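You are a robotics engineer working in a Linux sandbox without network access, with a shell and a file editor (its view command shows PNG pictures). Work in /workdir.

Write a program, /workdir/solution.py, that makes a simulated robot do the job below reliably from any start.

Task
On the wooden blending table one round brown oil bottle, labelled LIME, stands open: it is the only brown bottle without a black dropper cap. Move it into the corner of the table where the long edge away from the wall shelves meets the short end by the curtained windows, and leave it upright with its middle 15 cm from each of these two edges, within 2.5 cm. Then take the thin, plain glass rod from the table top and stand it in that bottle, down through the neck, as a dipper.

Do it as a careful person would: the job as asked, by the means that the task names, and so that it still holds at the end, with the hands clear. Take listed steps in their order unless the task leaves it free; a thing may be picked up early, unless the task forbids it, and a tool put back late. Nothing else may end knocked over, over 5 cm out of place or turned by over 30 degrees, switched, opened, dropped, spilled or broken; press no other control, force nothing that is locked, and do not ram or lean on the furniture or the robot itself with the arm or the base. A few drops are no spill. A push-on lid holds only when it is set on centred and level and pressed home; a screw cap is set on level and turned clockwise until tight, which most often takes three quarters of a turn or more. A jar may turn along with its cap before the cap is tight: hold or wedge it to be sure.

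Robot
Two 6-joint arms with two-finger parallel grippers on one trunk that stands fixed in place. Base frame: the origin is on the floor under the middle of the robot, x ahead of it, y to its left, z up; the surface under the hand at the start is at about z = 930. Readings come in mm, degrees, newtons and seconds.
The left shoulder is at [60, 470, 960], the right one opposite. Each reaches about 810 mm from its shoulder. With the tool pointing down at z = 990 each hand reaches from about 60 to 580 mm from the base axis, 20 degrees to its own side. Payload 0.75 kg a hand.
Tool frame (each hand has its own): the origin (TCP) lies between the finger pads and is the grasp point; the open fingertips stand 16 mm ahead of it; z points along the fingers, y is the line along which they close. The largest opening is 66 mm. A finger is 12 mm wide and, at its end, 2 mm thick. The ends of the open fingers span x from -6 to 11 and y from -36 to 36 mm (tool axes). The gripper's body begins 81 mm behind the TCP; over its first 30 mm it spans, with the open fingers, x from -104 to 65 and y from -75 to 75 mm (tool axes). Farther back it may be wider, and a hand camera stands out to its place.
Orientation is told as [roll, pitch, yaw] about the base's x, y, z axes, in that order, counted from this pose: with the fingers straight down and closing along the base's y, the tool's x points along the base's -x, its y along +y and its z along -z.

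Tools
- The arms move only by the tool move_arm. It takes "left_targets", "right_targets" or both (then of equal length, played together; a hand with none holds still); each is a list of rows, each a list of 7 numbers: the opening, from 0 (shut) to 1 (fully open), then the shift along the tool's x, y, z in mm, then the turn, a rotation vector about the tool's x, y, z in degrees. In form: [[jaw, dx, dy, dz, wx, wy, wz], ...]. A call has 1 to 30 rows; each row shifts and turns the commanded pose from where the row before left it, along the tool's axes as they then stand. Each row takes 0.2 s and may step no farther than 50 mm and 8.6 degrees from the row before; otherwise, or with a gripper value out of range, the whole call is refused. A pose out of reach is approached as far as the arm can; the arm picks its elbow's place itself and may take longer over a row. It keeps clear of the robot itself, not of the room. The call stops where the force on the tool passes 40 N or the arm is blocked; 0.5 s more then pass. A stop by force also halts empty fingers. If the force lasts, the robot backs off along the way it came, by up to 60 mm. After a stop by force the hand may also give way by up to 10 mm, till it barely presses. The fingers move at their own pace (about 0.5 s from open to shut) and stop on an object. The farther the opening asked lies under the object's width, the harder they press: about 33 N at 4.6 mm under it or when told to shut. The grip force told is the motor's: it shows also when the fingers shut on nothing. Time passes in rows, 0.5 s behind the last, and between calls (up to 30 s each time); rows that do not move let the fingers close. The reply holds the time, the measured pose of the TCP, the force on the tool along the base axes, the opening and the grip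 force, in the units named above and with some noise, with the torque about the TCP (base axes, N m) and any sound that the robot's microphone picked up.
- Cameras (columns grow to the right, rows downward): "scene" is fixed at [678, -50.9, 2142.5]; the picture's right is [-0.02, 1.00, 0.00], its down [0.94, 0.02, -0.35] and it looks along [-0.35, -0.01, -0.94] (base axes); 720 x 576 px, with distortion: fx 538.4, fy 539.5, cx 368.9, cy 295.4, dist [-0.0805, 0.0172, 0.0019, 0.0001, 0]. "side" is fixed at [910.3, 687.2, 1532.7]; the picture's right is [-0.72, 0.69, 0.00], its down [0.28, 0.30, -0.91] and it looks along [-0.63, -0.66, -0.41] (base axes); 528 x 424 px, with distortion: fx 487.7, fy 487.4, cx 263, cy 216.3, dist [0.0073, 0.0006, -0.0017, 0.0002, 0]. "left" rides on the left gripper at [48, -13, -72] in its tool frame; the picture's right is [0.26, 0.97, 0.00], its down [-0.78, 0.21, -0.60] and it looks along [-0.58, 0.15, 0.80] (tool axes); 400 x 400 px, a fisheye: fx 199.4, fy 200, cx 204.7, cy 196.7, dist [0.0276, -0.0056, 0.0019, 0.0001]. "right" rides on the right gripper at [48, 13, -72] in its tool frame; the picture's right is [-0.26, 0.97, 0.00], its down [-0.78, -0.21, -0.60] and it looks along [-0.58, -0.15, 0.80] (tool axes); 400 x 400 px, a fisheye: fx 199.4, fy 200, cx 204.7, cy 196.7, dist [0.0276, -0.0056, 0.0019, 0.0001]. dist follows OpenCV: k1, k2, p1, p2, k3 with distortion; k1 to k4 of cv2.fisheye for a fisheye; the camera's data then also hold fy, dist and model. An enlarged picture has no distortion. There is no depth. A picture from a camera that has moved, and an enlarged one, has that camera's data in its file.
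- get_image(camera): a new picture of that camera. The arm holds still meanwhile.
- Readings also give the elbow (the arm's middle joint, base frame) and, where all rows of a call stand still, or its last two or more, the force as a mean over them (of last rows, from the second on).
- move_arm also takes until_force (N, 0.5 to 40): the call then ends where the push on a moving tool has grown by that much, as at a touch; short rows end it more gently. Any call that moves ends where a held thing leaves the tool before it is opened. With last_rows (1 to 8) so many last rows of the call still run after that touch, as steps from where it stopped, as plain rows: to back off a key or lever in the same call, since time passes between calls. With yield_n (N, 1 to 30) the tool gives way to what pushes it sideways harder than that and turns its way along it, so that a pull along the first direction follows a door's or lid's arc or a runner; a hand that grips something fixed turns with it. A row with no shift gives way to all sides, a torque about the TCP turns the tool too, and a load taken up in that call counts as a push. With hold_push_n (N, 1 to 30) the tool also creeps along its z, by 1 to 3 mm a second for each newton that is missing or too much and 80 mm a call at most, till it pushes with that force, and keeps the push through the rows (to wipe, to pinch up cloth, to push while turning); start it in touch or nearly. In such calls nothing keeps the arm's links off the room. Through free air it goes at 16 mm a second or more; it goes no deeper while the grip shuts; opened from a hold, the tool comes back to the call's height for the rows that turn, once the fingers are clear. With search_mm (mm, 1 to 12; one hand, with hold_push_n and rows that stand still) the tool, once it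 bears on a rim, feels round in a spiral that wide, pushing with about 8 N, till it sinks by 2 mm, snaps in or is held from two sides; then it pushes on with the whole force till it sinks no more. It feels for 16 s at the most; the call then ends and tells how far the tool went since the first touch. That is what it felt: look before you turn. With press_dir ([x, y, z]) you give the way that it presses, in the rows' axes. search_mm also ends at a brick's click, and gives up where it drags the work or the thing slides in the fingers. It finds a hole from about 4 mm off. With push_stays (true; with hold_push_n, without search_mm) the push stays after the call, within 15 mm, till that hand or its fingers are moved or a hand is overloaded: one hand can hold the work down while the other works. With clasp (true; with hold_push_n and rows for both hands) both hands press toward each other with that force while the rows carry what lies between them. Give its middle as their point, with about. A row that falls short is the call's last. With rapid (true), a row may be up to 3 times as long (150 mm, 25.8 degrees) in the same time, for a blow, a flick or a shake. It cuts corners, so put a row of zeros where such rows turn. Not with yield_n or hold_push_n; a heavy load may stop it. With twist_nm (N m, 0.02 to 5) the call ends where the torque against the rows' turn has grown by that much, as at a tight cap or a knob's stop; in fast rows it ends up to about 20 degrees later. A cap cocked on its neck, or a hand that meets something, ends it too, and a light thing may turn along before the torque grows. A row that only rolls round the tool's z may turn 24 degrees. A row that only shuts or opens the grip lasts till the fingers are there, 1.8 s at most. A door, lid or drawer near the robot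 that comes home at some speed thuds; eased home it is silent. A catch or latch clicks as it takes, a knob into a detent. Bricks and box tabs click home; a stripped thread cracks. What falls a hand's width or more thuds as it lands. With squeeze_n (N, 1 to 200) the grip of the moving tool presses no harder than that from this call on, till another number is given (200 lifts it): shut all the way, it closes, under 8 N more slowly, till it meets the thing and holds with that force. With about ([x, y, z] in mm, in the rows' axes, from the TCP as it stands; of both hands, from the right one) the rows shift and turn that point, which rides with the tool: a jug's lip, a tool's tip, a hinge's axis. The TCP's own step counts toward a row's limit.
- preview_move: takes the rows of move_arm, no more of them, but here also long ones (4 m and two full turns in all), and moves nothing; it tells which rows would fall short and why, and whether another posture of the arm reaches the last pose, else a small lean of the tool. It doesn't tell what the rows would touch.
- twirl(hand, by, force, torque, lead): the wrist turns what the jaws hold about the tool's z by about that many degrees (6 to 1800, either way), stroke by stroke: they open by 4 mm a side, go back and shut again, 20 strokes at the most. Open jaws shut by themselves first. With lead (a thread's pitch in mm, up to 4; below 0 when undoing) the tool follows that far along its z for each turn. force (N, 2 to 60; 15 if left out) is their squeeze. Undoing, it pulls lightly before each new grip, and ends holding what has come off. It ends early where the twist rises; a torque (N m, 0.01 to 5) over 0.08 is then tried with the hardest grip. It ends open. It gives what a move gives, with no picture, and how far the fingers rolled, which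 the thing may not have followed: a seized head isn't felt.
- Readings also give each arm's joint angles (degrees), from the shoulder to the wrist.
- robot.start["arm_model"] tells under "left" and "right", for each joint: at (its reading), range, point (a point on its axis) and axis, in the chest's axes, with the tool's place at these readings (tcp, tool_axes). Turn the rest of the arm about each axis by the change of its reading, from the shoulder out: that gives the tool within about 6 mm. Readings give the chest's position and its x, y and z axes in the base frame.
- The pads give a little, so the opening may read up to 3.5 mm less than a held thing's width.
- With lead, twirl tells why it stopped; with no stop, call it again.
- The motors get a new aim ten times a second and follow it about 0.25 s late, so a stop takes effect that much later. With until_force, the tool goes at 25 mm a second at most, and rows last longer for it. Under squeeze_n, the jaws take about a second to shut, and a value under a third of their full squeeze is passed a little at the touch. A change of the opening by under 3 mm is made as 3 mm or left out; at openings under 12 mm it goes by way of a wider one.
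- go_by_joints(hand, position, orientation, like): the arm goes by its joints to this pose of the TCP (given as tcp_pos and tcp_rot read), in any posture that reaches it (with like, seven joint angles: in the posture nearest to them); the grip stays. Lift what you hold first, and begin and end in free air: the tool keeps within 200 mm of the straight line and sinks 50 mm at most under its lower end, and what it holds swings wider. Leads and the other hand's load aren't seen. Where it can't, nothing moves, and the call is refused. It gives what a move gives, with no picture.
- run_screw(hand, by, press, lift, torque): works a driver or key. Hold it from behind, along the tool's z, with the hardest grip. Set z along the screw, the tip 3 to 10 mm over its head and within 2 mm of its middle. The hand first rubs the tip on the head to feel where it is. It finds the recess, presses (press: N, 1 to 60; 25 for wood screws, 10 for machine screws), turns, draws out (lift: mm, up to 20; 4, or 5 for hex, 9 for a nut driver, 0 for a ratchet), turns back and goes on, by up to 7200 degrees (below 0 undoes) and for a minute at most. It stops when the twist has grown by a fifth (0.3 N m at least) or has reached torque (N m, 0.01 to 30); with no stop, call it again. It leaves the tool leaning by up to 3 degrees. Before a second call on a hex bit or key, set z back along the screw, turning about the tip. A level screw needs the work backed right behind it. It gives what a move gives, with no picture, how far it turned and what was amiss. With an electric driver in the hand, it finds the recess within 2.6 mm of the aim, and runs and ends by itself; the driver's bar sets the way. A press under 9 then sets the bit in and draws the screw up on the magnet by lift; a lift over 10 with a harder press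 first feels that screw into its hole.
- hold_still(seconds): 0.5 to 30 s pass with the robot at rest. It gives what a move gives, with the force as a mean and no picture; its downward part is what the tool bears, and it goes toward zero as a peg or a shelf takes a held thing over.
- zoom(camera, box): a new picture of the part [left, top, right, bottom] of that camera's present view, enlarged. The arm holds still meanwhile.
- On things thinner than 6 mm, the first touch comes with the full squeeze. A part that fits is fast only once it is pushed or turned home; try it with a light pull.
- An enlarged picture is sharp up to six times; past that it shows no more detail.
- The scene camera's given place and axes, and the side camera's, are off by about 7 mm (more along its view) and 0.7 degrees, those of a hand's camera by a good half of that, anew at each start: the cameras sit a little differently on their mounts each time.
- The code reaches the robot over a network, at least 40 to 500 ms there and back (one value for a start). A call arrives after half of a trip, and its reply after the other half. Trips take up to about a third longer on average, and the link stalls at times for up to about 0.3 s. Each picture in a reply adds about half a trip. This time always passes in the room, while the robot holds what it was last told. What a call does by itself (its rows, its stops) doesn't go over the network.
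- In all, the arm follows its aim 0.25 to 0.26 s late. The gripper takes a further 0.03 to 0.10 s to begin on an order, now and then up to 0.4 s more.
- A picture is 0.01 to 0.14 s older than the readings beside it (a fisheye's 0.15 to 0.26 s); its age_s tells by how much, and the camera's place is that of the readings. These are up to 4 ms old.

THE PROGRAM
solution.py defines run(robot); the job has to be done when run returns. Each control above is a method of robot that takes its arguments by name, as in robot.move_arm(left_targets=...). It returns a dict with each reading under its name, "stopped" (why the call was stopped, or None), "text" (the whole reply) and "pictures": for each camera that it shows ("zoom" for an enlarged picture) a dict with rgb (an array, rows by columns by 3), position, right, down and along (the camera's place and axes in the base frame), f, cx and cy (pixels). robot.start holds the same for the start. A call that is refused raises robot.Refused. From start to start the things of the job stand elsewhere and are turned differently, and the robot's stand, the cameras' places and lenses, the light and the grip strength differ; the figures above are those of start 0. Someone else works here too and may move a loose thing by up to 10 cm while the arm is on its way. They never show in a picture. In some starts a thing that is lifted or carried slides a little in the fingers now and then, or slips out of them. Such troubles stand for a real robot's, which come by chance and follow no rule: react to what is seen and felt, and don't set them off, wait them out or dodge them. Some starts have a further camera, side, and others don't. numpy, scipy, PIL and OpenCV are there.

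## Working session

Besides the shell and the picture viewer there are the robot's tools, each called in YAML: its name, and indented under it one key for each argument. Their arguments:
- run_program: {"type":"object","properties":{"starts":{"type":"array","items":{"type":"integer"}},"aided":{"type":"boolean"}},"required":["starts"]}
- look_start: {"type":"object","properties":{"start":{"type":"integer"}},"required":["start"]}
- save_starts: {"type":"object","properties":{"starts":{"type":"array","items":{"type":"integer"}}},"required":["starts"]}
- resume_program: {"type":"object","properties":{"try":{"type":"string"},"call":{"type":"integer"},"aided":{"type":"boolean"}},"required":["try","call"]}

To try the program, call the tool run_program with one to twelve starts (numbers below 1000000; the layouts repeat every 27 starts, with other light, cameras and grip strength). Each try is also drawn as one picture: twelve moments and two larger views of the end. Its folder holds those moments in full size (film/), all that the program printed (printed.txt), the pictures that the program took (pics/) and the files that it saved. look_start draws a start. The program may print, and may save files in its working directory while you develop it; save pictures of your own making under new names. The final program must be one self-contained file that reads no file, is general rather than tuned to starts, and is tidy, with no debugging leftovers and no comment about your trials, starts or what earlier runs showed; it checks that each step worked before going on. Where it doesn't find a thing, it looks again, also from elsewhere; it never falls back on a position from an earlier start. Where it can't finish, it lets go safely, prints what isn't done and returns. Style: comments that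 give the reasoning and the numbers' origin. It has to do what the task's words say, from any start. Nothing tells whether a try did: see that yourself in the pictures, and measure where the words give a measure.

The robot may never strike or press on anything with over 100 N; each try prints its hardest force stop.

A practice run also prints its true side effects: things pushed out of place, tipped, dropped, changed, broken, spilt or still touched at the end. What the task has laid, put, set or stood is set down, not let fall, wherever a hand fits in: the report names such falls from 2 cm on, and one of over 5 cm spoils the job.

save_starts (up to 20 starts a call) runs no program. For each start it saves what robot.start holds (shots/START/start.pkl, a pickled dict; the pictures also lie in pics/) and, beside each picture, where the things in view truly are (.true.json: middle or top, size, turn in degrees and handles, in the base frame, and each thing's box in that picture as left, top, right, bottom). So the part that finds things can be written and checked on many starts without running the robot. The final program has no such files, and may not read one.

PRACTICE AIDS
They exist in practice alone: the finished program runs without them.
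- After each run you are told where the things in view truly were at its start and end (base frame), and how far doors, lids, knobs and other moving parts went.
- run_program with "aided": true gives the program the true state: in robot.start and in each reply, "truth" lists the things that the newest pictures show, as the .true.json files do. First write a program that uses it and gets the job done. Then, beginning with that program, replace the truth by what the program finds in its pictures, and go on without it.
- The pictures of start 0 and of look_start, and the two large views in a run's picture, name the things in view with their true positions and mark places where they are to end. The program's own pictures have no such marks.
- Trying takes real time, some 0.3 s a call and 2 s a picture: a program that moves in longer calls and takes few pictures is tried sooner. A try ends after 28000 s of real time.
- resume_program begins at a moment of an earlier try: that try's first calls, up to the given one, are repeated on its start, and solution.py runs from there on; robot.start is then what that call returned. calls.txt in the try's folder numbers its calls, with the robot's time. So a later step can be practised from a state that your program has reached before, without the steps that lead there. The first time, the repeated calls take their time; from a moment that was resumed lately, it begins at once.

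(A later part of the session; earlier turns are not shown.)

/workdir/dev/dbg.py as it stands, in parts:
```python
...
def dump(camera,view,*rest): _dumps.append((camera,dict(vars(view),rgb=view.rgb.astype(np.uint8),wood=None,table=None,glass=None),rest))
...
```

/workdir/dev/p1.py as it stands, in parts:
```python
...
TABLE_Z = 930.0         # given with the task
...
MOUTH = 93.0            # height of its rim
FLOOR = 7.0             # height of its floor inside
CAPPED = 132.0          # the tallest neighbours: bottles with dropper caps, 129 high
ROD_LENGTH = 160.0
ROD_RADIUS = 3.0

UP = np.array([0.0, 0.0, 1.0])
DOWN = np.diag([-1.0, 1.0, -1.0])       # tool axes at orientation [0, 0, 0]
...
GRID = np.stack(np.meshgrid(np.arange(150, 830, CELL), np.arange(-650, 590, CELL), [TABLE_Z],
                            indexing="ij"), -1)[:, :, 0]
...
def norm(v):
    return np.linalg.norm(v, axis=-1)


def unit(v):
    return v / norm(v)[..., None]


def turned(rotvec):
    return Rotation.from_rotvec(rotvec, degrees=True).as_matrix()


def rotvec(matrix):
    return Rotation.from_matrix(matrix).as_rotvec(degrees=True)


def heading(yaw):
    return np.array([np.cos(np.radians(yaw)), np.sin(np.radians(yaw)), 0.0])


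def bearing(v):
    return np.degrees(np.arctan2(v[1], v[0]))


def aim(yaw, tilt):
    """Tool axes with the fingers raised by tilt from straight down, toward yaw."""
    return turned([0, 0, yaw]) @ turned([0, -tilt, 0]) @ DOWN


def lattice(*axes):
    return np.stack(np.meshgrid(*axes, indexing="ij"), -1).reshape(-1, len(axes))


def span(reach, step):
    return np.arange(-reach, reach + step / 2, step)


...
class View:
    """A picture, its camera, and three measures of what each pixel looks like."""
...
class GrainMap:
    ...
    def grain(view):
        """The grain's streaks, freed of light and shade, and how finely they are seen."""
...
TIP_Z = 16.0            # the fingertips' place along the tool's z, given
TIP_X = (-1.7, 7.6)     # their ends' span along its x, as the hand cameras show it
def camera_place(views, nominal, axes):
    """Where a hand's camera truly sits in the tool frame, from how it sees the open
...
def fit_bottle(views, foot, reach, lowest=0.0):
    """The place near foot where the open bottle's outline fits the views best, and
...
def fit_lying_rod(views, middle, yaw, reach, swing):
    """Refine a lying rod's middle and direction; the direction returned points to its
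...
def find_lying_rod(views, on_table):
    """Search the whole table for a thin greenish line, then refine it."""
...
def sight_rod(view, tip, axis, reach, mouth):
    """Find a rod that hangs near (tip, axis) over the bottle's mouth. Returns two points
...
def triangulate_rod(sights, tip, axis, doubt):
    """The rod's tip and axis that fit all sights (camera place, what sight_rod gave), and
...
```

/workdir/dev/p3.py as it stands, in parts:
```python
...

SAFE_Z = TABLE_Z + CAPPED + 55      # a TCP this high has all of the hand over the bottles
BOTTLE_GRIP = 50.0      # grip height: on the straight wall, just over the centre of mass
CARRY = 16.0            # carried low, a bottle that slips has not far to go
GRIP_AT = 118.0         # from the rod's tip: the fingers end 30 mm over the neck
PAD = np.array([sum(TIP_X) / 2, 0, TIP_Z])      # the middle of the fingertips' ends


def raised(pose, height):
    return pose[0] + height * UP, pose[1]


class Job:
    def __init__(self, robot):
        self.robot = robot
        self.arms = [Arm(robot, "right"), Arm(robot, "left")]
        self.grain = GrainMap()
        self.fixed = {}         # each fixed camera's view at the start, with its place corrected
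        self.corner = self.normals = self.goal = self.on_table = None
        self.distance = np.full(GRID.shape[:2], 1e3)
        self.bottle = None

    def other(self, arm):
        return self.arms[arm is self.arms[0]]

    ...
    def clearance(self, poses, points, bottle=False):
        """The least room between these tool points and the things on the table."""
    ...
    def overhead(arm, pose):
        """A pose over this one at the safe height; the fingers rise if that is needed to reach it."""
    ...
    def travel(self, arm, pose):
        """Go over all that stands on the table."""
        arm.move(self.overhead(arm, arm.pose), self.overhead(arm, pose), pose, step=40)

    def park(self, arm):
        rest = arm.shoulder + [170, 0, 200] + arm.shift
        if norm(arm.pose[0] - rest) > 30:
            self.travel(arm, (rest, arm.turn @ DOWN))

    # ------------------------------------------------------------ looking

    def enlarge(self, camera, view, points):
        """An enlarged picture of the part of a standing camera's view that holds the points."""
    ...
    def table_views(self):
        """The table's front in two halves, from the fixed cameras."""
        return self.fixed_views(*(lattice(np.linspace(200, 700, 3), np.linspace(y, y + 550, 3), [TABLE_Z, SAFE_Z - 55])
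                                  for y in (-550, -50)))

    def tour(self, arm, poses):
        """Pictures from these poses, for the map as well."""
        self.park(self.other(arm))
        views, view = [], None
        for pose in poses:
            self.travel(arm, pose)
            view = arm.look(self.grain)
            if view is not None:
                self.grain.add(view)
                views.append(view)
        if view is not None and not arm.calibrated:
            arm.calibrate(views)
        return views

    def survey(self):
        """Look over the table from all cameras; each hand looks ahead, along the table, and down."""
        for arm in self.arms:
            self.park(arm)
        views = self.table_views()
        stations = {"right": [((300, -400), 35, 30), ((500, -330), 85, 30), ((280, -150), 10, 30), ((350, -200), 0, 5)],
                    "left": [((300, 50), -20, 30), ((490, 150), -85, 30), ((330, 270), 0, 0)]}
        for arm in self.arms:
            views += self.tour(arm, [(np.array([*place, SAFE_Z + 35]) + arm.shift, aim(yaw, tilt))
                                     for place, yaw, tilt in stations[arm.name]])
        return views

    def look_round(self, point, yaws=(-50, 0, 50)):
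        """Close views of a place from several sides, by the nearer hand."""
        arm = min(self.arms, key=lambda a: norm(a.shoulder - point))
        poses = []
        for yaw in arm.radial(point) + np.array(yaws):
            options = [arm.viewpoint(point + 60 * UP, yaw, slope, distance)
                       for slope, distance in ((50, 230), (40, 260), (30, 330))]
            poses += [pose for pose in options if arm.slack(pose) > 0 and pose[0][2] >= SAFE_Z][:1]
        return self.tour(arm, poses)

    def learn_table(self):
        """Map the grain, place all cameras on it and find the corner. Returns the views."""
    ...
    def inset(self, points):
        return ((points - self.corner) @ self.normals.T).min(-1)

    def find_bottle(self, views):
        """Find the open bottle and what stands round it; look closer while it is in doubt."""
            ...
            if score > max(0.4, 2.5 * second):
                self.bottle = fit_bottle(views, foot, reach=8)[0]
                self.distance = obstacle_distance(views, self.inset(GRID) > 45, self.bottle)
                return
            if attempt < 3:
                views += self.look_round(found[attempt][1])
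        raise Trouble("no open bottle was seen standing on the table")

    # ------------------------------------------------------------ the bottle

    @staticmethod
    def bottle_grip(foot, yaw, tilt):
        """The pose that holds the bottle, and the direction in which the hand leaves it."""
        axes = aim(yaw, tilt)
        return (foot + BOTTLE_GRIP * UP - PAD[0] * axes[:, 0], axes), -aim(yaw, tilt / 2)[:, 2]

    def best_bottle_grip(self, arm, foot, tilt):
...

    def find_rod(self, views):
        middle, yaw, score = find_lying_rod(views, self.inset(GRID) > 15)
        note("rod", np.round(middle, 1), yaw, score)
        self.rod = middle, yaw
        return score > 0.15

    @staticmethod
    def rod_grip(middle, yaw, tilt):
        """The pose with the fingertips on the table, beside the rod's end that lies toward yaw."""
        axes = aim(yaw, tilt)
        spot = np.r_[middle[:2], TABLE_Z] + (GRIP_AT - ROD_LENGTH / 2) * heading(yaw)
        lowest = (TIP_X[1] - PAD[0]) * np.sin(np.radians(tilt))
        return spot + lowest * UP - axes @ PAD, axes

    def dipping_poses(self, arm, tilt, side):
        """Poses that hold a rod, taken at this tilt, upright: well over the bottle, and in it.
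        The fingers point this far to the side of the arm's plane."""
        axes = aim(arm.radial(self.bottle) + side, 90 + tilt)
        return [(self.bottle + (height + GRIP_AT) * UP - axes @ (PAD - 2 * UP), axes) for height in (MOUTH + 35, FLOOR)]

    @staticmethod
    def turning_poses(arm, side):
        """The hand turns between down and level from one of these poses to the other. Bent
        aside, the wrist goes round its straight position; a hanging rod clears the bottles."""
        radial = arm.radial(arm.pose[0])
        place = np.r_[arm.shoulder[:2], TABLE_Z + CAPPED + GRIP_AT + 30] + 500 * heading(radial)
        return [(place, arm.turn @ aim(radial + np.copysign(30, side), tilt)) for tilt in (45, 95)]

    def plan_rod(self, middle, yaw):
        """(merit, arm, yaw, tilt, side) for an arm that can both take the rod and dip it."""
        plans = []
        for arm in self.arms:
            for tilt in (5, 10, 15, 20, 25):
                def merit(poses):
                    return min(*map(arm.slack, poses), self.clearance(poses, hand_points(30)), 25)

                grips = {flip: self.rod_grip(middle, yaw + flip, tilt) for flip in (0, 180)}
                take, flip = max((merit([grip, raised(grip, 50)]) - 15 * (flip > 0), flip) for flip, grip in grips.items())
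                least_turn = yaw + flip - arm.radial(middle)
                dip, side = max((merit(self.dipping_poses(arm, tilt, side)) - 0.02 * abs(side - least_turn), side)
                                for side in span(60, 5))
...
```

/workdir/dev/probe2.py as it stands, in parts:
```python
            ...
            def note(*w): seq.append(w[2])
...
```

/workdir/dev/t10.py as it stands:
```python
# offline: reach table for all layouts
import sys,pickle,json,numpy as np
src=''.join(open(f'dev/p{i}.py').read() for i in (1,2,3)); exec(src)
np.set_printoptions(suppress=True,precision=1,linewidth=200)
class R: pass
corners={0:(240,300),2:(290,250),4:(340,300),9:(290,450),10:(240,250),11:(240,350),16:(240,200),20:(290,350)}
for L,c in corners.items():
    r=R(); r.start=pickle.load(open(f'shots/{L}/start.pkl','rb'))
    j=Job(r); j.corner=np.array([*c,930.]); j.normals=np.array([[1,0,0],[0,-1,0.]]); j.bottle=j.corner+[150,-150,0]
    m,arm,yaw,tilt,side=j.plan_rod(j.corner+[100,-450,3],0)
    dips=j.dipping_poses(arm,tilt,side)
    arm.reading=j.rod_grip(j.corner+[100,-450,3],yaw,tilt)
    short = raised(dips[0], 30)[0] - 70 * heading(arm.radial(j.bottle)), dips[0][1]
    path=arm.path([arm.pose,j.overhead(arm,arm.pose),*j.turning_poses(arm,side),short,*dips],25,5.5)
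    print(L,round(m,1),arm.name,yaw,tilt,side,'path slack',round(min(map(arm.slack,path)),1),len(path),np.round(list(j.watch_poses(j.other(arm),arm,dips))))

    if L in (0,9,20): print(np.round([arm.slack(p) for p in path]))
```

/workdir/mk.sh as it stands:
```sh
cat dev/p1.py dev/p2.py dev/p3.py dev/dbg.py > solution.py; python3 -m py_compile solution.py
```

```bash
cd /workdir && cat > dev/p2.py <<'E'


# ---------------------------------------------------------------- the arms

class Trouble(Exception):
    """A step did not work; its message tells what was seen or felt."""


def raised(pose, height):
    return pose[0] + height * UP, pose[1]


def hand_points(opening):
    """Points on a hand's surface in the tool frame. The body's size is given; the fingers
    flare toward it, and the camera and the wrist are rounded up."""
    fingers = [[x, side * y, TIP_Z - back] for back in (0, 16, 32, 54, 76) for side in (-1, 1)
               for x in (-2 - 0.2 * back, 8 + 0.2 * back) for y in (opening / 2, opening / 2 + 3 + 0.4 * back)]
    body = lattice(np.linspace(-104, 65, 8), np.linspace(-75, 75, 7), [-81, -111])
    camera = lattice([35, 65], [-30, 0, 30], [-60])
    wrist = lattice([-45, 0, 45], [-45, 0, 45], [-150, -200, -240])
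    return np.vstack([fingers, body, camera, wrist])


class Arm:
    """One arm. Its poses are true ones, in the grain map's frame; the readings' error, as
    the last look showed it, is taken off on the way to the robot."""

    def __init__(self, robot, name):
        self.robot, self.name = robot, name
        start = robot.start
        model = start["arm_model"][name]
        joints = np.array(model["point"])
        self.shoulder = joints[1] + start["chest position"]
        self.upper, self.fore = norm(joints[3] - joints[1]), norm(joints[5] - joints[3])
        self.wrist_to_tcp = norm(model["tcp"] - joints[5])
        self.shift, self.turn = np.zeros(3), np.eye(3)
        self.jaw = 1.0
        self.take(start)
        view = View(start["pictures"][name])
        self.camera_axes = self.reading[1].T @ view.rot
        self.camera_read = (view.pos - self.reading[0]) @ self.reading[1]
        self.camera_place = self.camera_read
        self.calibrated = False

    def take(self, reply):
        angles = reply[self.name + "_tcp_rot"]
        self.reading = (np.array(reply[self.name + "_tcp_pos"]),
                        Rotation.from_euler("xyz", angles, degrees=True).as_matrix() @ DOWN)
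        self.width = reply[self.name + "_width"]
        self.force = np.array(reply[self.name + "_ft_force"])
        self.reply = reply  #D

    @property
    def pose(self):
        return self.reading[0] + self.shift, self.turn @ self.reading[1]

    def holds(self, width):
        """Whether the shut fingers stand this far apart; the pads give by up to a good 10 %."""
        return self.jaw == 0 and 0.8 * width - 2 < self.width < width + 2

    def radial(self, point):
        return bearing(point - self.shoulder)

    def elbow_and_wrist(self, pose):
        """Their places as the readings would have them."""
        wrist = pose[0] - self.shift - self.wrist_to_tcp * pose[1][:, 2] @ self.turn
        line = wrist - self.shoulder
        length = norm(line)
        along = (self.upper ** 2 - self.fore ** 2 + length ** 2) / (2 * length)
        upward = unit(UP - line * line[2] / length ** 2)
        return self.shoulder + along * line / length + np.sqrt(max(self.upper ** 2 - along ** 2, 0)) * upward, wrist

    def slack(self, pose):
        """How far the pose is inside the arm's range, in mm of stretch; a joint's degree counts 2 to 3."""
        elbow, wrist = self.elbow_and_wrist(pose)
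        line, forearm = wrist - self.shoulder, unit(wrist - elbow)
        straight = aim(bearing(line), np.degrees(np.arccos(-forearm[2])))
        local = straight.T @ self.turn.T @ pose[1]
        bend = np.degrees(np.arccos(np.clip(local[2, 2], -1, 1)))
        rolls = max(abs(bearing(local[:, 2])), abs(bearing(local[2] * [-1, 1, 1])))
        # The arm's model allows a bend of 126 and rolls of 175 degrees; the readings' error
        # of up to 6 has to fit in. A nearly straight wrist would have to whirl round.
        return min(self.upper + self.fore - 12 - norm(line), norm(line[:2]) - 90,
                   3 * (119 - bend), 2 * (bend - 14), 3 * (166 - rolls))

    def between(self, start, end, step, turn):
        """Poses along a straight line; three at least, as a sudden step overshoots. The tool
        turns evenly relative to the arm's own plane, so never the long way round."""
        first, last = (turned([0, 0, -self.radial(p)]) @ axes for p, axes in (start, end))
        swing = rotvec(first.T @ last)
        angle = norm(swing) + abs(self.radial(end[0]) - self.radial(start[0]))
        count = int(max(3, np.ceil(norm(end[0] - start[0]) / step), np.ceil(angle / turn)))
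        poses = []
        for part in np.arange(1, count + 1) / count:
            position = start[0] + part * (end[0] - start[0])
            poses.append((position, turned([0, 0, self.radial(position)]) @ first @ turned(part * swing)))
        return poses

    def path(self, poses, step, turn):
        return [poses[0]] + [p for a, b in zip(poses, poses[1:]) for p in self.between(a, b, step, turn)]

    def send(self, rows):
        """Run the rows; returns why the robot stopped early, if it did."""
        for first in range(0, len(rows), 30):
            targets = [[float(value) for value in row] for row in rows[first:first + 30]]
            reply = self.robot.move_arm(**{self.name + "_targets": targets})
            self.take(reply)
            if reply["stopped"]:
                return reply["stopped"]
        return None

    def try_move(self, *poses, step=30.0):
        path = self.path([self.reading] + [(p - self.shift, self.turn.T @ axes) for p, axes in poses], step, 5.5)
        return self.send([[self.jaw, *((b[0] - a[0]) @ a[1]), *rotvec(a[1].T @ b[1])] for a, b in zip(path, path[1:])])

    def move(self, *poses, step=30.0):
        stopped = self.try_move(*poses, step=step)
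        if stopped:
            raise Trouble(f"the {self.name} arm stopped: {stopped}")
        position, axes = self.pose
        if norm(position - poses[-1][0]) > 50 or norm(rotvec(axes.T @ poses[-1][1])) > 10:
            raise Trouble(f"the {self.name} arm fell short of its aim")

    def settle(self, pose, level, upright, step=12.0):
        """Move there within these level and upright tolerances. Friction holds each joint back,
        the shoulder by up to 3 degrees, so every move adds what the readings still lack."""
        for _ in range(8):
            self.move(pose, step=step)
            miss = self.pose[0] - pose[0]
            note("  settle", self.name, np.round(miss, 1), np.round(rotvec(self.pose[1] @ pose[1].T), 1), self.force)
            if norm(miss[:2]) < level and abs(miss[2]) < upright:
                break

    def lower(self, pose, steer=False):
        """Go down until the table bears the tool, which it should at this pose."""
        stalled, height = 0, pose[0][2]
        # Friction takes up to 45 mm of the way before the tool follows. Near the table it
        # has long been following, and 10 mm more press with 5 to 10 N.
        while stalled < (10 if self.pose[0][2] < height + 4 else 50) and self.pose[0][2] > height - 6:
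            above = self.pose[0][2] - height
            step = np.clip(above, 4, 8)
            stopped = self.try_move(raised(pose, above - step) if steer and above > 3 else raised(self.pose, -step))
            stalled = (stalled + step) * (self.pose[0][2] > height + above - 0.2 * step)
            note("  lower", np.round(self.pose[0] - pose[0], 1), round(stalled), self.force)
            if stopped or (stalled >= 10 and self.force[2] > 25):
                break
        # Take most of the press off, or the hand would spring as it opens.
        self.try_move(raised(self.pose, min(stalled, 12) / 2))

    def set_opening(self, opening, rows=1):
        jaws = np.linspace(self.jaw, opening / FULL_OPENING, rows + 1)[1:]
        self.jaw = jaws[-1]
        self.send([[jaw, 0, 0, 0, 0, 0, 0] for jaw in jaws])

    def look(self, grain):
        """Take a picture and learn from the grain where the hand truly is. None if it can't be told."""
        self.take(self.robot.hold_still(seconds=0.5))       # a fisheye's picture is up to 0.26 s old
        view = View(self.robot.get_image(camera=self.name)["pictures"][self.name])
        position, axes = self.pose
        view.pos, view.rot = position + axes @ self.camera_place, axes @ self.camera_axes
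        view.hand = (self.camera_place, self.camera_axes, self.width)
        if not grain.locate(view, doubt_deg=4, doubt_mm=15):
            note("  look failed", self.name)
            return None
        self.learn(view)
        return view

    def learn(self, view):
        axes = view.rot @ self.camera_axes.T
        self.turn = axes @ self.reading[1].T
        self.shift = view.pos - axes @ self.camera_place - self.reading[0]
        note("  look", self.name, "at", np.round(self.pose[0]), "shift", np.round(self.shift, 1), "turn", np.round(rotvec(self.turn), 1))

    def calibrate(self, views):
        """Find the camera's true place from these views, the last of them taken where the hand is."""
        place = camera_place(views, self.camera_read, self.camera_axes)
        note("  camera", self.name, None if place is None else np.round(place - self.camera_read, 1))
        if place is not None:
            self.camera_place, self.calibrated = place, True
            for view in views:
                view.hand = (place, *view.hand[1:])
            self.learn(views[-1])

    def viewpoint(self, target, yaw, slope, distance):
        """The pose from which the camera looks along yaw and down by slope at the target.
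        The view is clearest 8 degrees off the tool's z, short of the fingertips."""
        axes = aim(yaw, 90 - slope - 8)
        sight = np.cos(np.radians(slope)) * heading(yaw) - np.sin(np.radians(slope)) * UP
        return target - distance * sight - axes @ self.camera_place, axes

    def volume(self, pose):
        """Points on the hand and along the forearm."""
        return np.vstack([pose[0] + hand_points(FULL_OPENING) @ pose[1].T,
                          np.linspace(*self.elbow_and_wrist(pose), 8) + self.shift])
E
python3 - <<'E'
s=open('/workdir/dev/p1.py').read()
s=s.replace("ROD_RADIUS = 3.0\n","ROD_RADIUS = 3.0\nFULL_OPENING = 66.0\n")
open('/workdir/dev/p1.py','w').write(s)

s=open('/workdir/dev/p3.py').read()
head=s[:s.index("    # ------------------------------------------------------------ the bottle")]
head=head.replace('''def raised(pose, height):
    return pose[0] + height * UP, pose[1]


''','')
head=head.replace("SAFE_Z = TABLE_Z + CAPPED + 55      # a TCP this high has all of the hand over the bottles\nBOTTLE_GRIP = 50.0 ",
 "SAFE_Z = TABLE_Z + FLOOR + ROD_LENGTH + 53      # a sagging hand still clears the standing rod\nBOTTLE_GRIP = 44.0 ")
head=head.replace("[TABLE_Z, SAFE_Z - 55]","[TABLE_Z, TABLE_Z + CAPPED]").replace("np.array([*place, SAFE_Z + 35])","np.array([*place, SAFE_Z])")
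head=head.replace("        self.bottle = None\n","        self.bottle = self.rod = None\n")
head=head.replace("pose[0][2] >= SAFE_Z]","pose[0][2] >= SAFE_Z - 20]")
body='''    def find_rod(self, views):
        """Find the lying rod; a true one scores 0.3 or more, bare wood about nothing."""
        views = list(views)
        for attempt in range(3):
            middle, yaw, score = find_lying_rod(views, self.inset(GRID) > 10)
            note("rod", np.round(middle, 1), yaw, score)
            if score > 0.15:
                self.rod = middle, yaw
                return
            if attempt < 2:
                views += self.look_round(self.rod[0] if self.rod and not attempt else middle)
        raise Trouble("the rod was not seen on the table")

    def check_place(self, arm):
        view = arm.look(self.grain)
        if view is None:
            raise Trouble(f"the {arm.name} hand's camera did not make out the table")
        return view

    # ------------------------------------------------------------ the bottle

    @staticmethod
    def bottle_grip(foot, yaw, tilt, distance=0.0):
        """The pose that holds the bottle, or one this far back on the way to it."""
        axes = aim(yaw, tilt)
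        return foot + BOTTLE_GRIP * UP - PAD[0] * axes[:, 0] - distance * aim(yaw, tilt / 2)[:, 2], axes

    def best_bottle_grip(self, arm, foot, tilt):
        """(merit, yaw) of the grip with the most room round the hand and in the arm."""
        options = []
        for offset in span(75, 15):
            yaw = arm.radial(foot) + offset
            grip, hover = (self.bottle_grip(foot, yaw, tilt, distance) for distance in (0, 120))
            path = arm.path([self.overhead(arm, hover), hover, grip], step=20, turn=15)
            slack = min(map(arm.slack, path))
            if slack > 0:
                room = self.clearance(path, hand_points(FULL_OPENING))
                options.append((min(room, 25) - 0.25 * max(0, 30 - slack) - 0.03 * abs(offset), yaw))
        return max(options, default=(-np.inf, None))

    def best_route(self, arm, start, end):
        """The poses of a low way between two grips: straight, or out of the crowd first."""
        rim = [[*(23 * heading(yaw))[:2], z] for yaw in range(0, 360, 30) for z in (-BOTTLE_GRIP, 10)]
        points = np.vstack([hand_points(46), (rim + PAD[0] * start[1][:, 0]) @ start[1]])
        start, end = raised(start, CARRY), raised(end, CARRY)
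        routes = [[start, end]] + [[start, (start[0] + length * heading(yaw), start[1]), end]
                                   for length in (60, 130) for yaw in range(0, 360, 20)]
        options = []
        for route in routes:
            path = arm.path(route, step=12, turn=7)
            if min(map(arm.slack, path[::3])) > 0 and self.inset(route[1][0]) > 60:
                length = sum(norm(b[0] - a[0]) for a, b in zip(route, route[1:]))
                # The start itself may be tight; what counts is the room gained on leaving it.
                room = self.clearance(path[2:], points)
                options.append((min(room, 35) - 0.03 * length, room, route))
        _, room, route = max(options, key=lambda option: option[0], default=(0, -np.inf, None))
        note("route", round(room, 1), route and [np.round(p[0]) for p in route])
        if room < 0:
            # Hemmed in: over the others, then.
            route = [raised(pose, CAPPED + 10) for pose in (start, end)] + [end]
        return route

    def plan_carry(self, destination):
        """(merit, arm, tilt, yaw at the bottle, yaw at the destination), the best there is."""
        plans = []
        for arm in self.arms:
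            # Past 55 degrees the hand's camera comes too near the table.
            for tilt in (5, 15, 25, 35, 45, 55):
                pick, pick_yaw = self.best_bottle_grip(arm, self.bottle, tilt)
                place, place_yaw = self.best_bottle_grip(arm, destination, tilt)
                plans.append((min(pick, place) - 0.04 * abs(tilt - 25), arm, tilt, pick_yaw, place_yaw))
        return max(plans, key=lambda plan: plan[0])

    def free_spots(self):
        """Roomy places on the table, those best reached by both arms first."""
        cells = GRID[::10, ::10][((self.distance > 110) & (self.inset(GRID) > 95))[::10, ::10]]
        return cells[np.argsort(np.max([norm(cells - arm.shoulder) for arm in self.arms], 0))]

    def rod_distance(self, point):
        middle, yaw = self.rod
        along = np.clip((point - middle) @ heading(yaw), -ROD_LENGTH / 2, ROD_LENGTH / 2)
        return norm((point - middle - along * heading(yaw))[:2])

    def move_bottle(self):
        """Carry the bottle to the goal, or to where the other arm can take it on."""
        destination, plan = self.goal, self.plan_carry(self.goal)
        if plan[0] < 10:
            spots = [spot for spot in self.free_spots() if norm(spot - self.bottle) > 60 and self.rod_distance(spot) > 70]
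            relay = self.plan_carry(spots[0]) if spots else plan
            if relay[0] > plan[0] + 3:
                destination, plan = spots[0], relay
        merit, arm, tilt, pick_yaw, place_yaw = plan
        note("carry", arm.name, "merit", round(merit, 1), "tilt", tilt, pick_yaw, place_yaw, np.round(self.bottle, 1), "to", np.round(destination, 1))
        if merit < -3:
            raise Trouble("no hand has room to take the bottle")
        self.park(self.other(arm))
        self.reach_for_bottle(arm, pick_yaw, tilt)
        grip = arm.pose
        place = self.bottle_grip(destination, place_yaw, tilt)
        place[0][2] = grip[0][2]
        route = self.best_route(arm, grip, place)
        try:
            arm.set_opening(0, rows=6)
            note("gripped", arm.width, np.round(arm.pose[0] - grip[0], 1))
            if not arm.holds(46):
                raise Trouble(f"the fingers closed to {arm.width} mm, not on the bottle")
            arm.settle(route[0], level=6, upright=5, step=8)
            arm.move(*route[1:], step=18)
            arm.look(self.grain)
            if norm((arm.pose[0] - place[0])[:2]) > 4:
                arm.move((np.r_[place[0][:2], arm.pose[0][2]], place[1]))
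        finally:
            if arm.holds(46):
                arm.lower(place)
            note("placed", np.round(arm.pose[0] - place[0], 1), arm.width)
            arm.set_opening(FULL_OPENING)
            position, axes = arm.pose
            arm.try_move((position - 120 * unit(axes[:, 2] - UP), axes), step=15)
        self.bottle = self.see_bottle(arm, destination, reach=24)

    def see_bottle(self, arm, foot, reach):
        seen, contrast = fit_bottle([self.check_place(arm)], foot, reach)
        note("bottle seen", np.round(seen, 1), np.round(seen - foot, 1), contrast)
        if contrast[0] < 0.28:      # it is 0.4 with other bottles behind it, 0.7 before bare wood
            raise Trouble("the bottle does not stand where it was expected")
        return seen

    def reach_for_bottle(self, arm, yaw, tilt):
        """Come down on the bottle in stages, finding it anew at each: it may have been moved."""
        self.travel(arm, self.bottle_grip(self.bottle, yaw, tilt, 120))
        self.bottle = self.see_bottle(arm, self.bottle, reach=24)
        arm.move(self.bottle_grip(self.bottle, yaw, tilt, 70), step=12)
        self.bottle = self.see_bottle(arm, self.bottle, reach=12)
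        arm.settle(self.bottle_grip(self.bottle, yaw, tilt, 45), level=3, upright=12)
        arm.move(self.bottle_grip(self.bottle, yaw, tilt, 12), step=10)
        arm.settle(self.bottle_grip(self.bottle, yaw, tilt), level=3, upright=8)

    # ------------------------------------------------------------ taking the rod

    @staticmethod
    def rod_grip(middle, yaw, tilt):
        """The pose with the fingertips on the table, beside the rod's end that lies toward yaw."""
        axes = aim(yaw, tilt)
        spot = np.r_[middle[:2], TABLE_Z] + (GRIP_AT - ROD_LENGTH / 2) * heading(yaw)
        lowest = (TIP_X[1] - PAD[0]) * np.sin(np.radians(tilt))
        return spot + lowest * UP - axes @ PAD, axes

    def dipping_poses(self, arm, tilt, side):
        """Poses that hold a rod, taken at this tilt, upright: well over the bottle, and in it.
        The fingers point this far to the side of the arm's plane."""
        axes = aim(arm.radial(self.bottle) + side, 90 + tilt)
        return [(self.bottle + (height + GRIP_AT) * UP - axes @ HOLD, axes) for height in (MOUTH + HOVER, FLOOR)]

    def merit(self, arm, poses):
        """Room in the arm and round the hand; more than 25 mm is of no further use."""
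        return min(*map(arm.slack, poses), self.clearance(poses, hand_points(30)), 25)

    def plan_take(self, arm, tilt, middle, yaw):
        """(merit, yaw) of the better grip on a lying rod; the white handle is to end on top."""
        grips = {flip: self.rod_grip(middle, yaw + flip, tilt) for flip in (0, 180)}
        return max((self.merit(arm, [grip, raised(grip, 50)]) - 15 * (flip > 0), yaw + flip) for flip, grip in grips.items())

    def plan_rod(self, middle, yaw):
        """(merit, arm, tilt, yaw, side) for the arm that best takes the rod there and dips it."""
        plans = []
        for arm in self.arms:
            for tilt in ROD_TILTS:
                take, grip_yaw = self.plan_take(arm, tilt, middle, yaw)
                least_turn = (grip_yaw - arm.radial(middle) + 180) % 360 - 180
                dip, side = max((self.merit(arm, self.dipping_poses(arm, tilt, side)) - 0.02 * abs(side - least_turn), side)
                                for side in span(60, 5))
                plans.append((min(take, dip) - 0.2 * abs(tilt - 10), arm, tilt, grip_yaw, side))
        return max(plans, key=lambda plan: plan[0])

    def pass_rod(self):
        """No arm reaches both the rod and the bottle: lay the rod where one does."""
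        takes = [(*self.plan_take(arm, tilt, *self.rod), arm, tilt) for arm in self.arms for tilt in (*ROD_TILTS, 35, 45)]
        merit, yaw, arm, tilt = max(takes, key=lambda take: take[0] - 0.1 * take[3])
        ahead = bearing(self.normals[0])
        for spot in self.free_spots()[:25] if merit > -3 else ():
            place = self.rod_grip(spot, ahead, tilt)
            if (norm(spot - self.bottle) > 160 and self.merit(arm, [place, raised(place, 50)]) > 5
                    and self.plan_rod(spot, ahead)[0] > 8):
                note("pass rod", arm.name, yaw, tilt, spot)
                self.take_rod(arm, yaw, tilt)
                self.rod = spot + ROD_RADIUS * UP, ahead
                self.lay_rod(arm, place)
                return
        raise Trouble("no arm reaches both the rod and the bottle")

    def take_rod(self, arm, yaw, tilt):
        """Pinch the rod off the table, finding it anew on the way down. Returns the grip's pose."""
        self.park(self.other(arm))
        middle = self.rod[0]
        self.travel(arm, raised(self.rod_grip(middle - 25 * heading(yaw), yaw, tilt), 90))
        middle, yaw = self.see_rod(arm, middle, yaw)
        grip = self.rod_grip(middle, yaw, tilt)
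        arm.move(raised(grip, 35), step=12)
        # From this near the rod's ends are out of sight; only its place across counts.
        across = heading(yaw + 90)
        middle = middle + across * ((self.see_rod(arm, middle, yaw)[0] - middle) @ across)
        grip = self.rod_grip(middle, yaw, tilt)
        arm.set_opening(26)
        arm.settle(raised(grip, 22), level=2, upright=12)
        arm.lower(grip, steer=True)
        arm.set_opening(0)
        note("gripped", arm.width, np.round(arm.pose[0] - grip[0], 1), arm.reply[arm.name + "_grip_force"])
        try:
            arm.settle(raised(grip, 25), level=8, upright=12, step=8)
        finally:
            if not arm.holds(2 * ROD_RADIUS):
                raise Trouble(f"the fingers closed to {arm.width} mm, not on the rod")
        return grip

    def see_rod(self, arm, middle, yaw):
        seen, seen_yaw, score = fit_lying_rod([self.check_place(arm)], middle, yaw, reach=14, swing=5)
        note("rod seen", np.round(seen - middle, 1), seen_yaw, score)
        if score < 0.12:
            raise Trouble("the rod does not lie where it was seen")
        return seen, yaw + (seen_yaw - yaw + 90) % 180 - 90

    def lay_rod(self, arm, place):
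        try:
            self.travel(arm, raised(place, 50))
            arm.look(self.grain)
        finally:
            if arm.holds(2 * ROD_RADIUS):
                arm.lower(place, steer=True)
            arm.set_opening(26)
            arm.try_move(raised(arm.pose, 60), step=10)

    # ------------------------------------------------------------ dipping it

    def stand_rod(self):
        """Take the rod, turn it upright and stand it in the bottle."""
        if self.plan_rod(*self.rod)[0] < -3:
            self.pass_rod()
        merit, arm, tilt, yaw, side = self.plan_rod(*self.rod)
        note("rod plan", merit, arm.name, yaw, tilt, side)
        grip = self.take_rod(arm, yaw, tilt)
        axis = heading(bearing(grip[1][:, 2])) @ grip[1]
        over, inside = self.dipping_poses(arm, tilt, side)
        # The hand turns level where the hanging rod clears all bottles. Bent 30 degrees
        # aside, the wrist goes round its straight position, which it cannot cross.
        radial = arm.radial(grip[0])
        turning = np.r_[arm.shoulder[:2], TABLE_Z + CAPPED + GRIP_AT + 30] + 500 * heading(radial)
        way = [self.overhead(arm, grip),
               *((turning, arm.turn @ aim(radial + np.copysign(30, side), tilt)) for tilt in (45, 95)),
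               (over[0] + 30 * UP - 70 * heading(arm.radial(self.bottle)), over[1])]
        watch = Watch(self, arm, [over, inside])
        try:
            arm.move(*way, over, step=25)
            note("upright", arm.width, arm.reply[arm.name + "_joint angles"])
            self.feed_rod(arm, watch, (HOLD - GRIP_AT * axis, axis))
            arm.set_opening(50)
            position, axes = arm.pose
            arm.move((position - 70 * heading(bearing(axes[:, 2])), axes), step=12)
            watch.check_standing()
        finally:
            watch.leave()
            position, axes = arm.pose
            # Straight up first, in case the rod is still held in the neck; then back as it came.
            nearest = np.argmin([norm(p - position) + 3 * norm(rotvec(a.T @ axes)) for p, a in way])
            arm.move((np.r_[position[:2], max(position[2], over[0][2])], axes), *way[nearest::-1], step=20)
            if arm.holds(2 * ROD_RADIUS):
                self.lay_rod(arm, grip)

    def feed_rod(self, arm, watch, rod):
        """Bring the rod, given as its tip and axis in the tool frame, down to the bottle's floor."""
        def pose_for(height):
            axes = arm.pose[1]
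            axes = turned(np.degrees(np.cross(axes @ rod[1], UP))) @ axes
            return self.bottle + height * UP - axes @ rod[0], axes

        def tip():
            return arm.pose[0] + arm.pose[1] @ rod[0] - self.bottle

        def descend(height):
            # In short steps, each of which also takes out the level error.
            for _ in range(40):
                if tip()[2] < height + 2:
                    return
                arm.move(pose_for(max(tip()[2] - 6, height - 1)))
                note("  descend", np.round(tip(), 1), arm.force)
            raise Trouble("the rod does not go down")

        rod = watch.measure(rod, doubt=14)
        for _ in range(4):
            arm.settle(pose_for(MOUTH + HOVER - 5), level=2, upright=14)
            rod = watch.measure(rod, doubt=5)
            descend(MOUTH + 10)
            rod = watch.measure(rod, doubt=3)
            # The neck leaves 4.5 mm all round; keep 2 for the errors still to come.
            if norm(tip()[:2]) < 2.5:
                break
        else:
            raise Trouble("the rod's tip could not be brought over the neck")
        for height in (MOUTH - 20, MOUTH - 55):
            descend(height)
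            rod = watch.measure(rod, doubt=3)
        descend(FLOOR + 1)

    # ------------------------------------------------------------ all of it

    def is_at_goal(self):
        return norm(self.bottle - self.goal) < 14       # of the 25 allowed; the rest is for the corner's error

    def do(self):
        """Whatever goes wrong, empty the hands, look at everything afresh and go on from there."""
        views = self.learn_table()
        for attempt in range(8):
            try:
                self.find_bottle(views)
                self.find_rod(views)
                for _ in range(3):
                    if not self.is_at_goal():
                        self.move_bottle()
                if not self.is_at_goal():
                    raise Trouble("the bottle is not in the corner")
                self.stand_rod()
                return
            except Trouble as trouble:
                note("TROUBLE", trouble)
                if attempt == 7:
                    raise
                print("Looking again:", trouble)
                views = self.survey()


class Watch:
    """The cameras' watch on the rod that one hand holds over the bottle. The free hand looks
    from stations round the bottle, known by the yaw of their view."""

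    def __init__(self, job, holder, poses):
        self.job, self.holder, self.arm = job, holder, job.other(holder)
        self.mouth = job.bottle + MOUTH * UP
        self.station = self.view = None
        self.stations = {}
        taken = np.vstack([holder.volume(pose) for pose in poses])
        for yaw in self.arm.radial(job.bottle) + span(60, 10):
            facing = 50 < (yaw - bearing(poses[0][1][:, 2])) % 360 < 310
            for slope, distance in ((38, 270), (35, 310), (28, 380), (24, 440)):
                pose = self.arm.viewpoint(self.mouth + 25 * UP, yaw, slope, distance)
                points = self.arm.volume(pose)
                # The curtains hang about 250 mm past the table's end.
                along, inward = ((points - job.corner) @ job.normals.T).T
                if (facing and self.arm.slack(pose) > 0 and norm(points[:, None] - taken).min() > 60
                        and (inward[along > 50] > -190).all()):
                    self.stations[yaw] = pose
                    break
        note("stations", np.round(list(self.stations)))

    def go(self, yaw):
        """Round the bottle from station to station, which keeps clear of the other hand."""
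        if self.station is None:
            self.station = self.entry = min(self.stations, key=lambda a: abs(a - self.arm.radial(self.mouth)))
            self.job.travel(self.arm, self.stations[self.entry])
        way = sorted((a for a in self.stations if min(yaw, self.station) <= a <= max(yaw, self.station)),
                     key=lambda a: abs(a - self.station))
        self.station = yaw
        self.arm.move(*(self.stations[a] for a in way))

    def leave(self):
        if self.station is not None:
            self.go(self.entry)
            self.job.park(self.arm)

    def sight(self, camera, view, tip, axis, reach):
        """One camera's sight of the rod, corrected by where that picture has the bottle's neck."""
        close = view and self.job.enlarge(camera, view, self.mouth + lattice([-35, 35], [-35, 35], [-30, 110]))
        if close is None:
            return None
        foot, contrast = fit_bottle([close], self.job.bottle, reach=10, lowest=55)
        close.pos = close.pos + self.job.bottle - foot
        found = sight_rod(close, tip, axis, reach, self.mouth) if contrast[0] > 0.3 else None
        note("  sight", camera, np.round(foot - self.job.bottle, 1), np.round(contrast, 2), None if found is None else (round(float(found[3]), 2), found[2] is not None))
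        dump(camera, close, tip, axis, reach, self.mouth, found)
        return found and (close.pos, found)

    def locate(self, tip, axis, doubt):
        """The rod's tip and axis, seen from enough sides to be good to a millimetre."""
        # From nearly overhead a rod is too short in the picture.
        sights = [self.sight(name, view, tip, axis, 2 * doubt) for name, view in self.job.fixed.items()
                  if unit(view.pos - self.mouth)[2] < 0.9]
        unused = set(self.stations)
        for _ in range(5):
            if self.station in unused:
                unused.remove(self.station)
                sights.append(self.sight(self.arm.name, self.view, tip, axis, 2 * doubt))
            sights = [sight for sight in sights if sight]
            seen_tip, seen_axis, spread, worst = triangulate_rod(sights, tip, axis, doubt)
            values, vectors = np.linalg.eigh(spread[:2, :2])
            note("  rod", np.round(seen_tip - self.job.bottle, 1), np.round(seen_axis, 3), "was", np.round(tip - self.job.bottle, 1), "sd", np.round(np.sqrt(np.diag(spread)), 2), "worst", round(worst, 1))
            if len(sights) > 1 and values[1] < 1.0 ** 2 and self.station is not None:
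                return seen_tip, seen_axis
            if not unused:
                break
            # Next look across the direction that is known least.
            self.go(min(unused, key=lambda yaw: abs(heading(yaw)[:2] @ vectors[:, 1])))
            self.view = self.arm.look(self.job.grain)
        raise Trouble("the rod and the bottle's neck were not seen from two sides")

    def measure(self, rod, doubt):
        """The held rod's tip and axis in the tool frame, as the cameras show them."""
        position, axes = self.holder.pose
        tip, axis = self.locate(position + axes @ rod[0], axes @ rod[1], doubt)
        return (tip - position) @ axes, axis @ axes

    def check_standing(self):
        try:  #D
            self.locate(self.job.bottle + FLOOR * UP, UP, doubt=12)
        except Trouble: pass  #D


def run(robot):
    try:
        job = Job(robot)
        job.do()
        for arm in job.arms:
            job.park(arm)
    except Trouble as trouble:
        print("Not done:", trouble)
'''
head=head.replace("PAD = np.array([sum(TIP_X) / 2, 0, TIP_Z])      # the middle of the fingertips' ends\n",
'''HOVER = 35.0            # the rod's tip over the rim: twice what the arm may sag while it settles
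ROD_TILTS = (5, 10, 15, 20, 25)     # leaning the fingers gives the reach that the rod may need
PAD = np.array([sum(TIP_X) / 2, 0, TIP_Z])      # the middle of the fingertips' ends
HOLD = PAD - 2 * UP     # where the rod's axis passes when it is pinched off the table
''')
head=head.replace('''        """Look over the table from all cameras; each hand looks ahead, along the table, and down."""
        for arm in self.arms:
            self.park(arm)
''','''        """Look over the table from all cameras; each hand looks ahead, along the table, and down."""
        for arm in self.arms:
            self.park(arm)
''')
head=head.replace('''    def park(self, arm):
        rest = arm.shoulder + [170, 0, 200] + arm.shift
        if norm(arm.pose[0] - rest) > 30:
            self.travel(arm, (rest, arm.turn @ DOWN))
''','''    def park(self, arm):
        """Take an empty hand out of the way and open it."""
        rest = arm.shoulder + [170, 0, 200] + arm.shift
        if norm(arm.pose[0] - rest) > 30:
            self.travel(arm, (rest, arm.turn @ DOWN))
        if arm.jaw < 1:
            arm.set_opening(FULL_OPENING)
''')
body=body.replace('''        self.park(self.other(arm))
        middle = self.rod[0]
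''','''        self.park(self.other(arm))
        arm.set_opening(FULL_OPENING)
        middle = self.rod[0]
''')
open('/workdir/dev/p3.py','w').write(head+body)
E
cd /workdir; sh mk.sh; sed -i 's/m,arm,yaw,tilt,side=/m,arm,tilt,yaw,side=/' dev/t10.py; cat > last.sh <<'E'
#!/bin/sh
# last.sh START PATTERN : log of the newest run of that start from PATTERN on
sed -n "/$2/,\$p" $(ls -d runs/*_start$1 | tail -1)/log.txt | cut -c1-${3:-200}
E
chmod +x last.sh
```

```text
(no output)
```

run_program:
  starts: [1]

```text
start 1: the program ran to its end; ended at 242 s after 155 calls; force stops 0; side effects: none; picture: runs/012_start1/film.png
truly, at the start (base frame, mm): dropper bottle middle [480.0, -53.0, 977.0], turned 168.0 degrees; blending table left end top [360.0, -250.0, 930.0], turned -90.0 degrees; glass rod middle [340.0, -150.0, 933.0], turned -90.0 degrees; dropper cap middle [420.0, -350.0, 985.0], turned -90.0 degrees; dropper cap middle [527.0, -150.0, 1004.0], turned -126.0 degrees; dropper bottle middle [527.0, -150.0, 977.0], turned -126.0 degrees; dropper cap middle [568.0, -291.0, 1004.0], turned 72.0 degrees; dropper cap middle [575.0, -55.0, 1004.0], turned -73.0 degrees; dropper cap middle [568.0, -344.0, 1004.0], turned -133.0 degrees; dropper bottle middle [568.0, -291.0, 977.0], turned 72.0 degrees; dropper cap middle [622.0, -253.0, 1004.0], turned 142.0 degrees; dropper cap middle [562.0, -394.0, 1004.0], turned -43.0 degrees; dropper bottle middle [575.0, -55.0, 977.0], turned -73.0 degrees; dropper bottle middle [568.0, -344.0, 977.0], turned -133.0 degrees; dropper bottle middle [622.0, -160.0, 994.0], turned 35.0 degrees; dropper bottle middle [622.0, -253.0, 977.0], turned 142.0 degrees
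truly, at the end (base frame, mm): dropper bottle middle [383.0, 146.0, 977.0], turned -170.0 degrees; blending table left end top [360.0, -250.0, 930.0], turned -90.0 degrees; glass rod middle [386.0, 146.0, 1014.0], turned -62.0 degrees; dropper cap middle [420.0, -350.0, 985.0], turned -90.0 degrees; dropper cap middle [562.0, -394.0, 1004.0], turned -43.0 degrees; dropper cap middle [576.0, -455.0, 1004.0], turned 167.0 degrees; dropper cap middle [568.0, -344.0, 1004.0], turned -133.0 degrees; dropper bottle middle [562.0, -394.0, 977.0], turned -43.0 degrees; dropper bottle middle [576.0, -455.0, 977.0], turned 167.0 degrees; dropper cap middle [568.0, -291.0, 1004.0], turned 72.0 degrees; dropper bottle middle [568.0, -344.0, 977.0], turned -133.0 degrees; dropper bottle middle [568.0, -291.0, 977.0], turned 72.0 degrees
```

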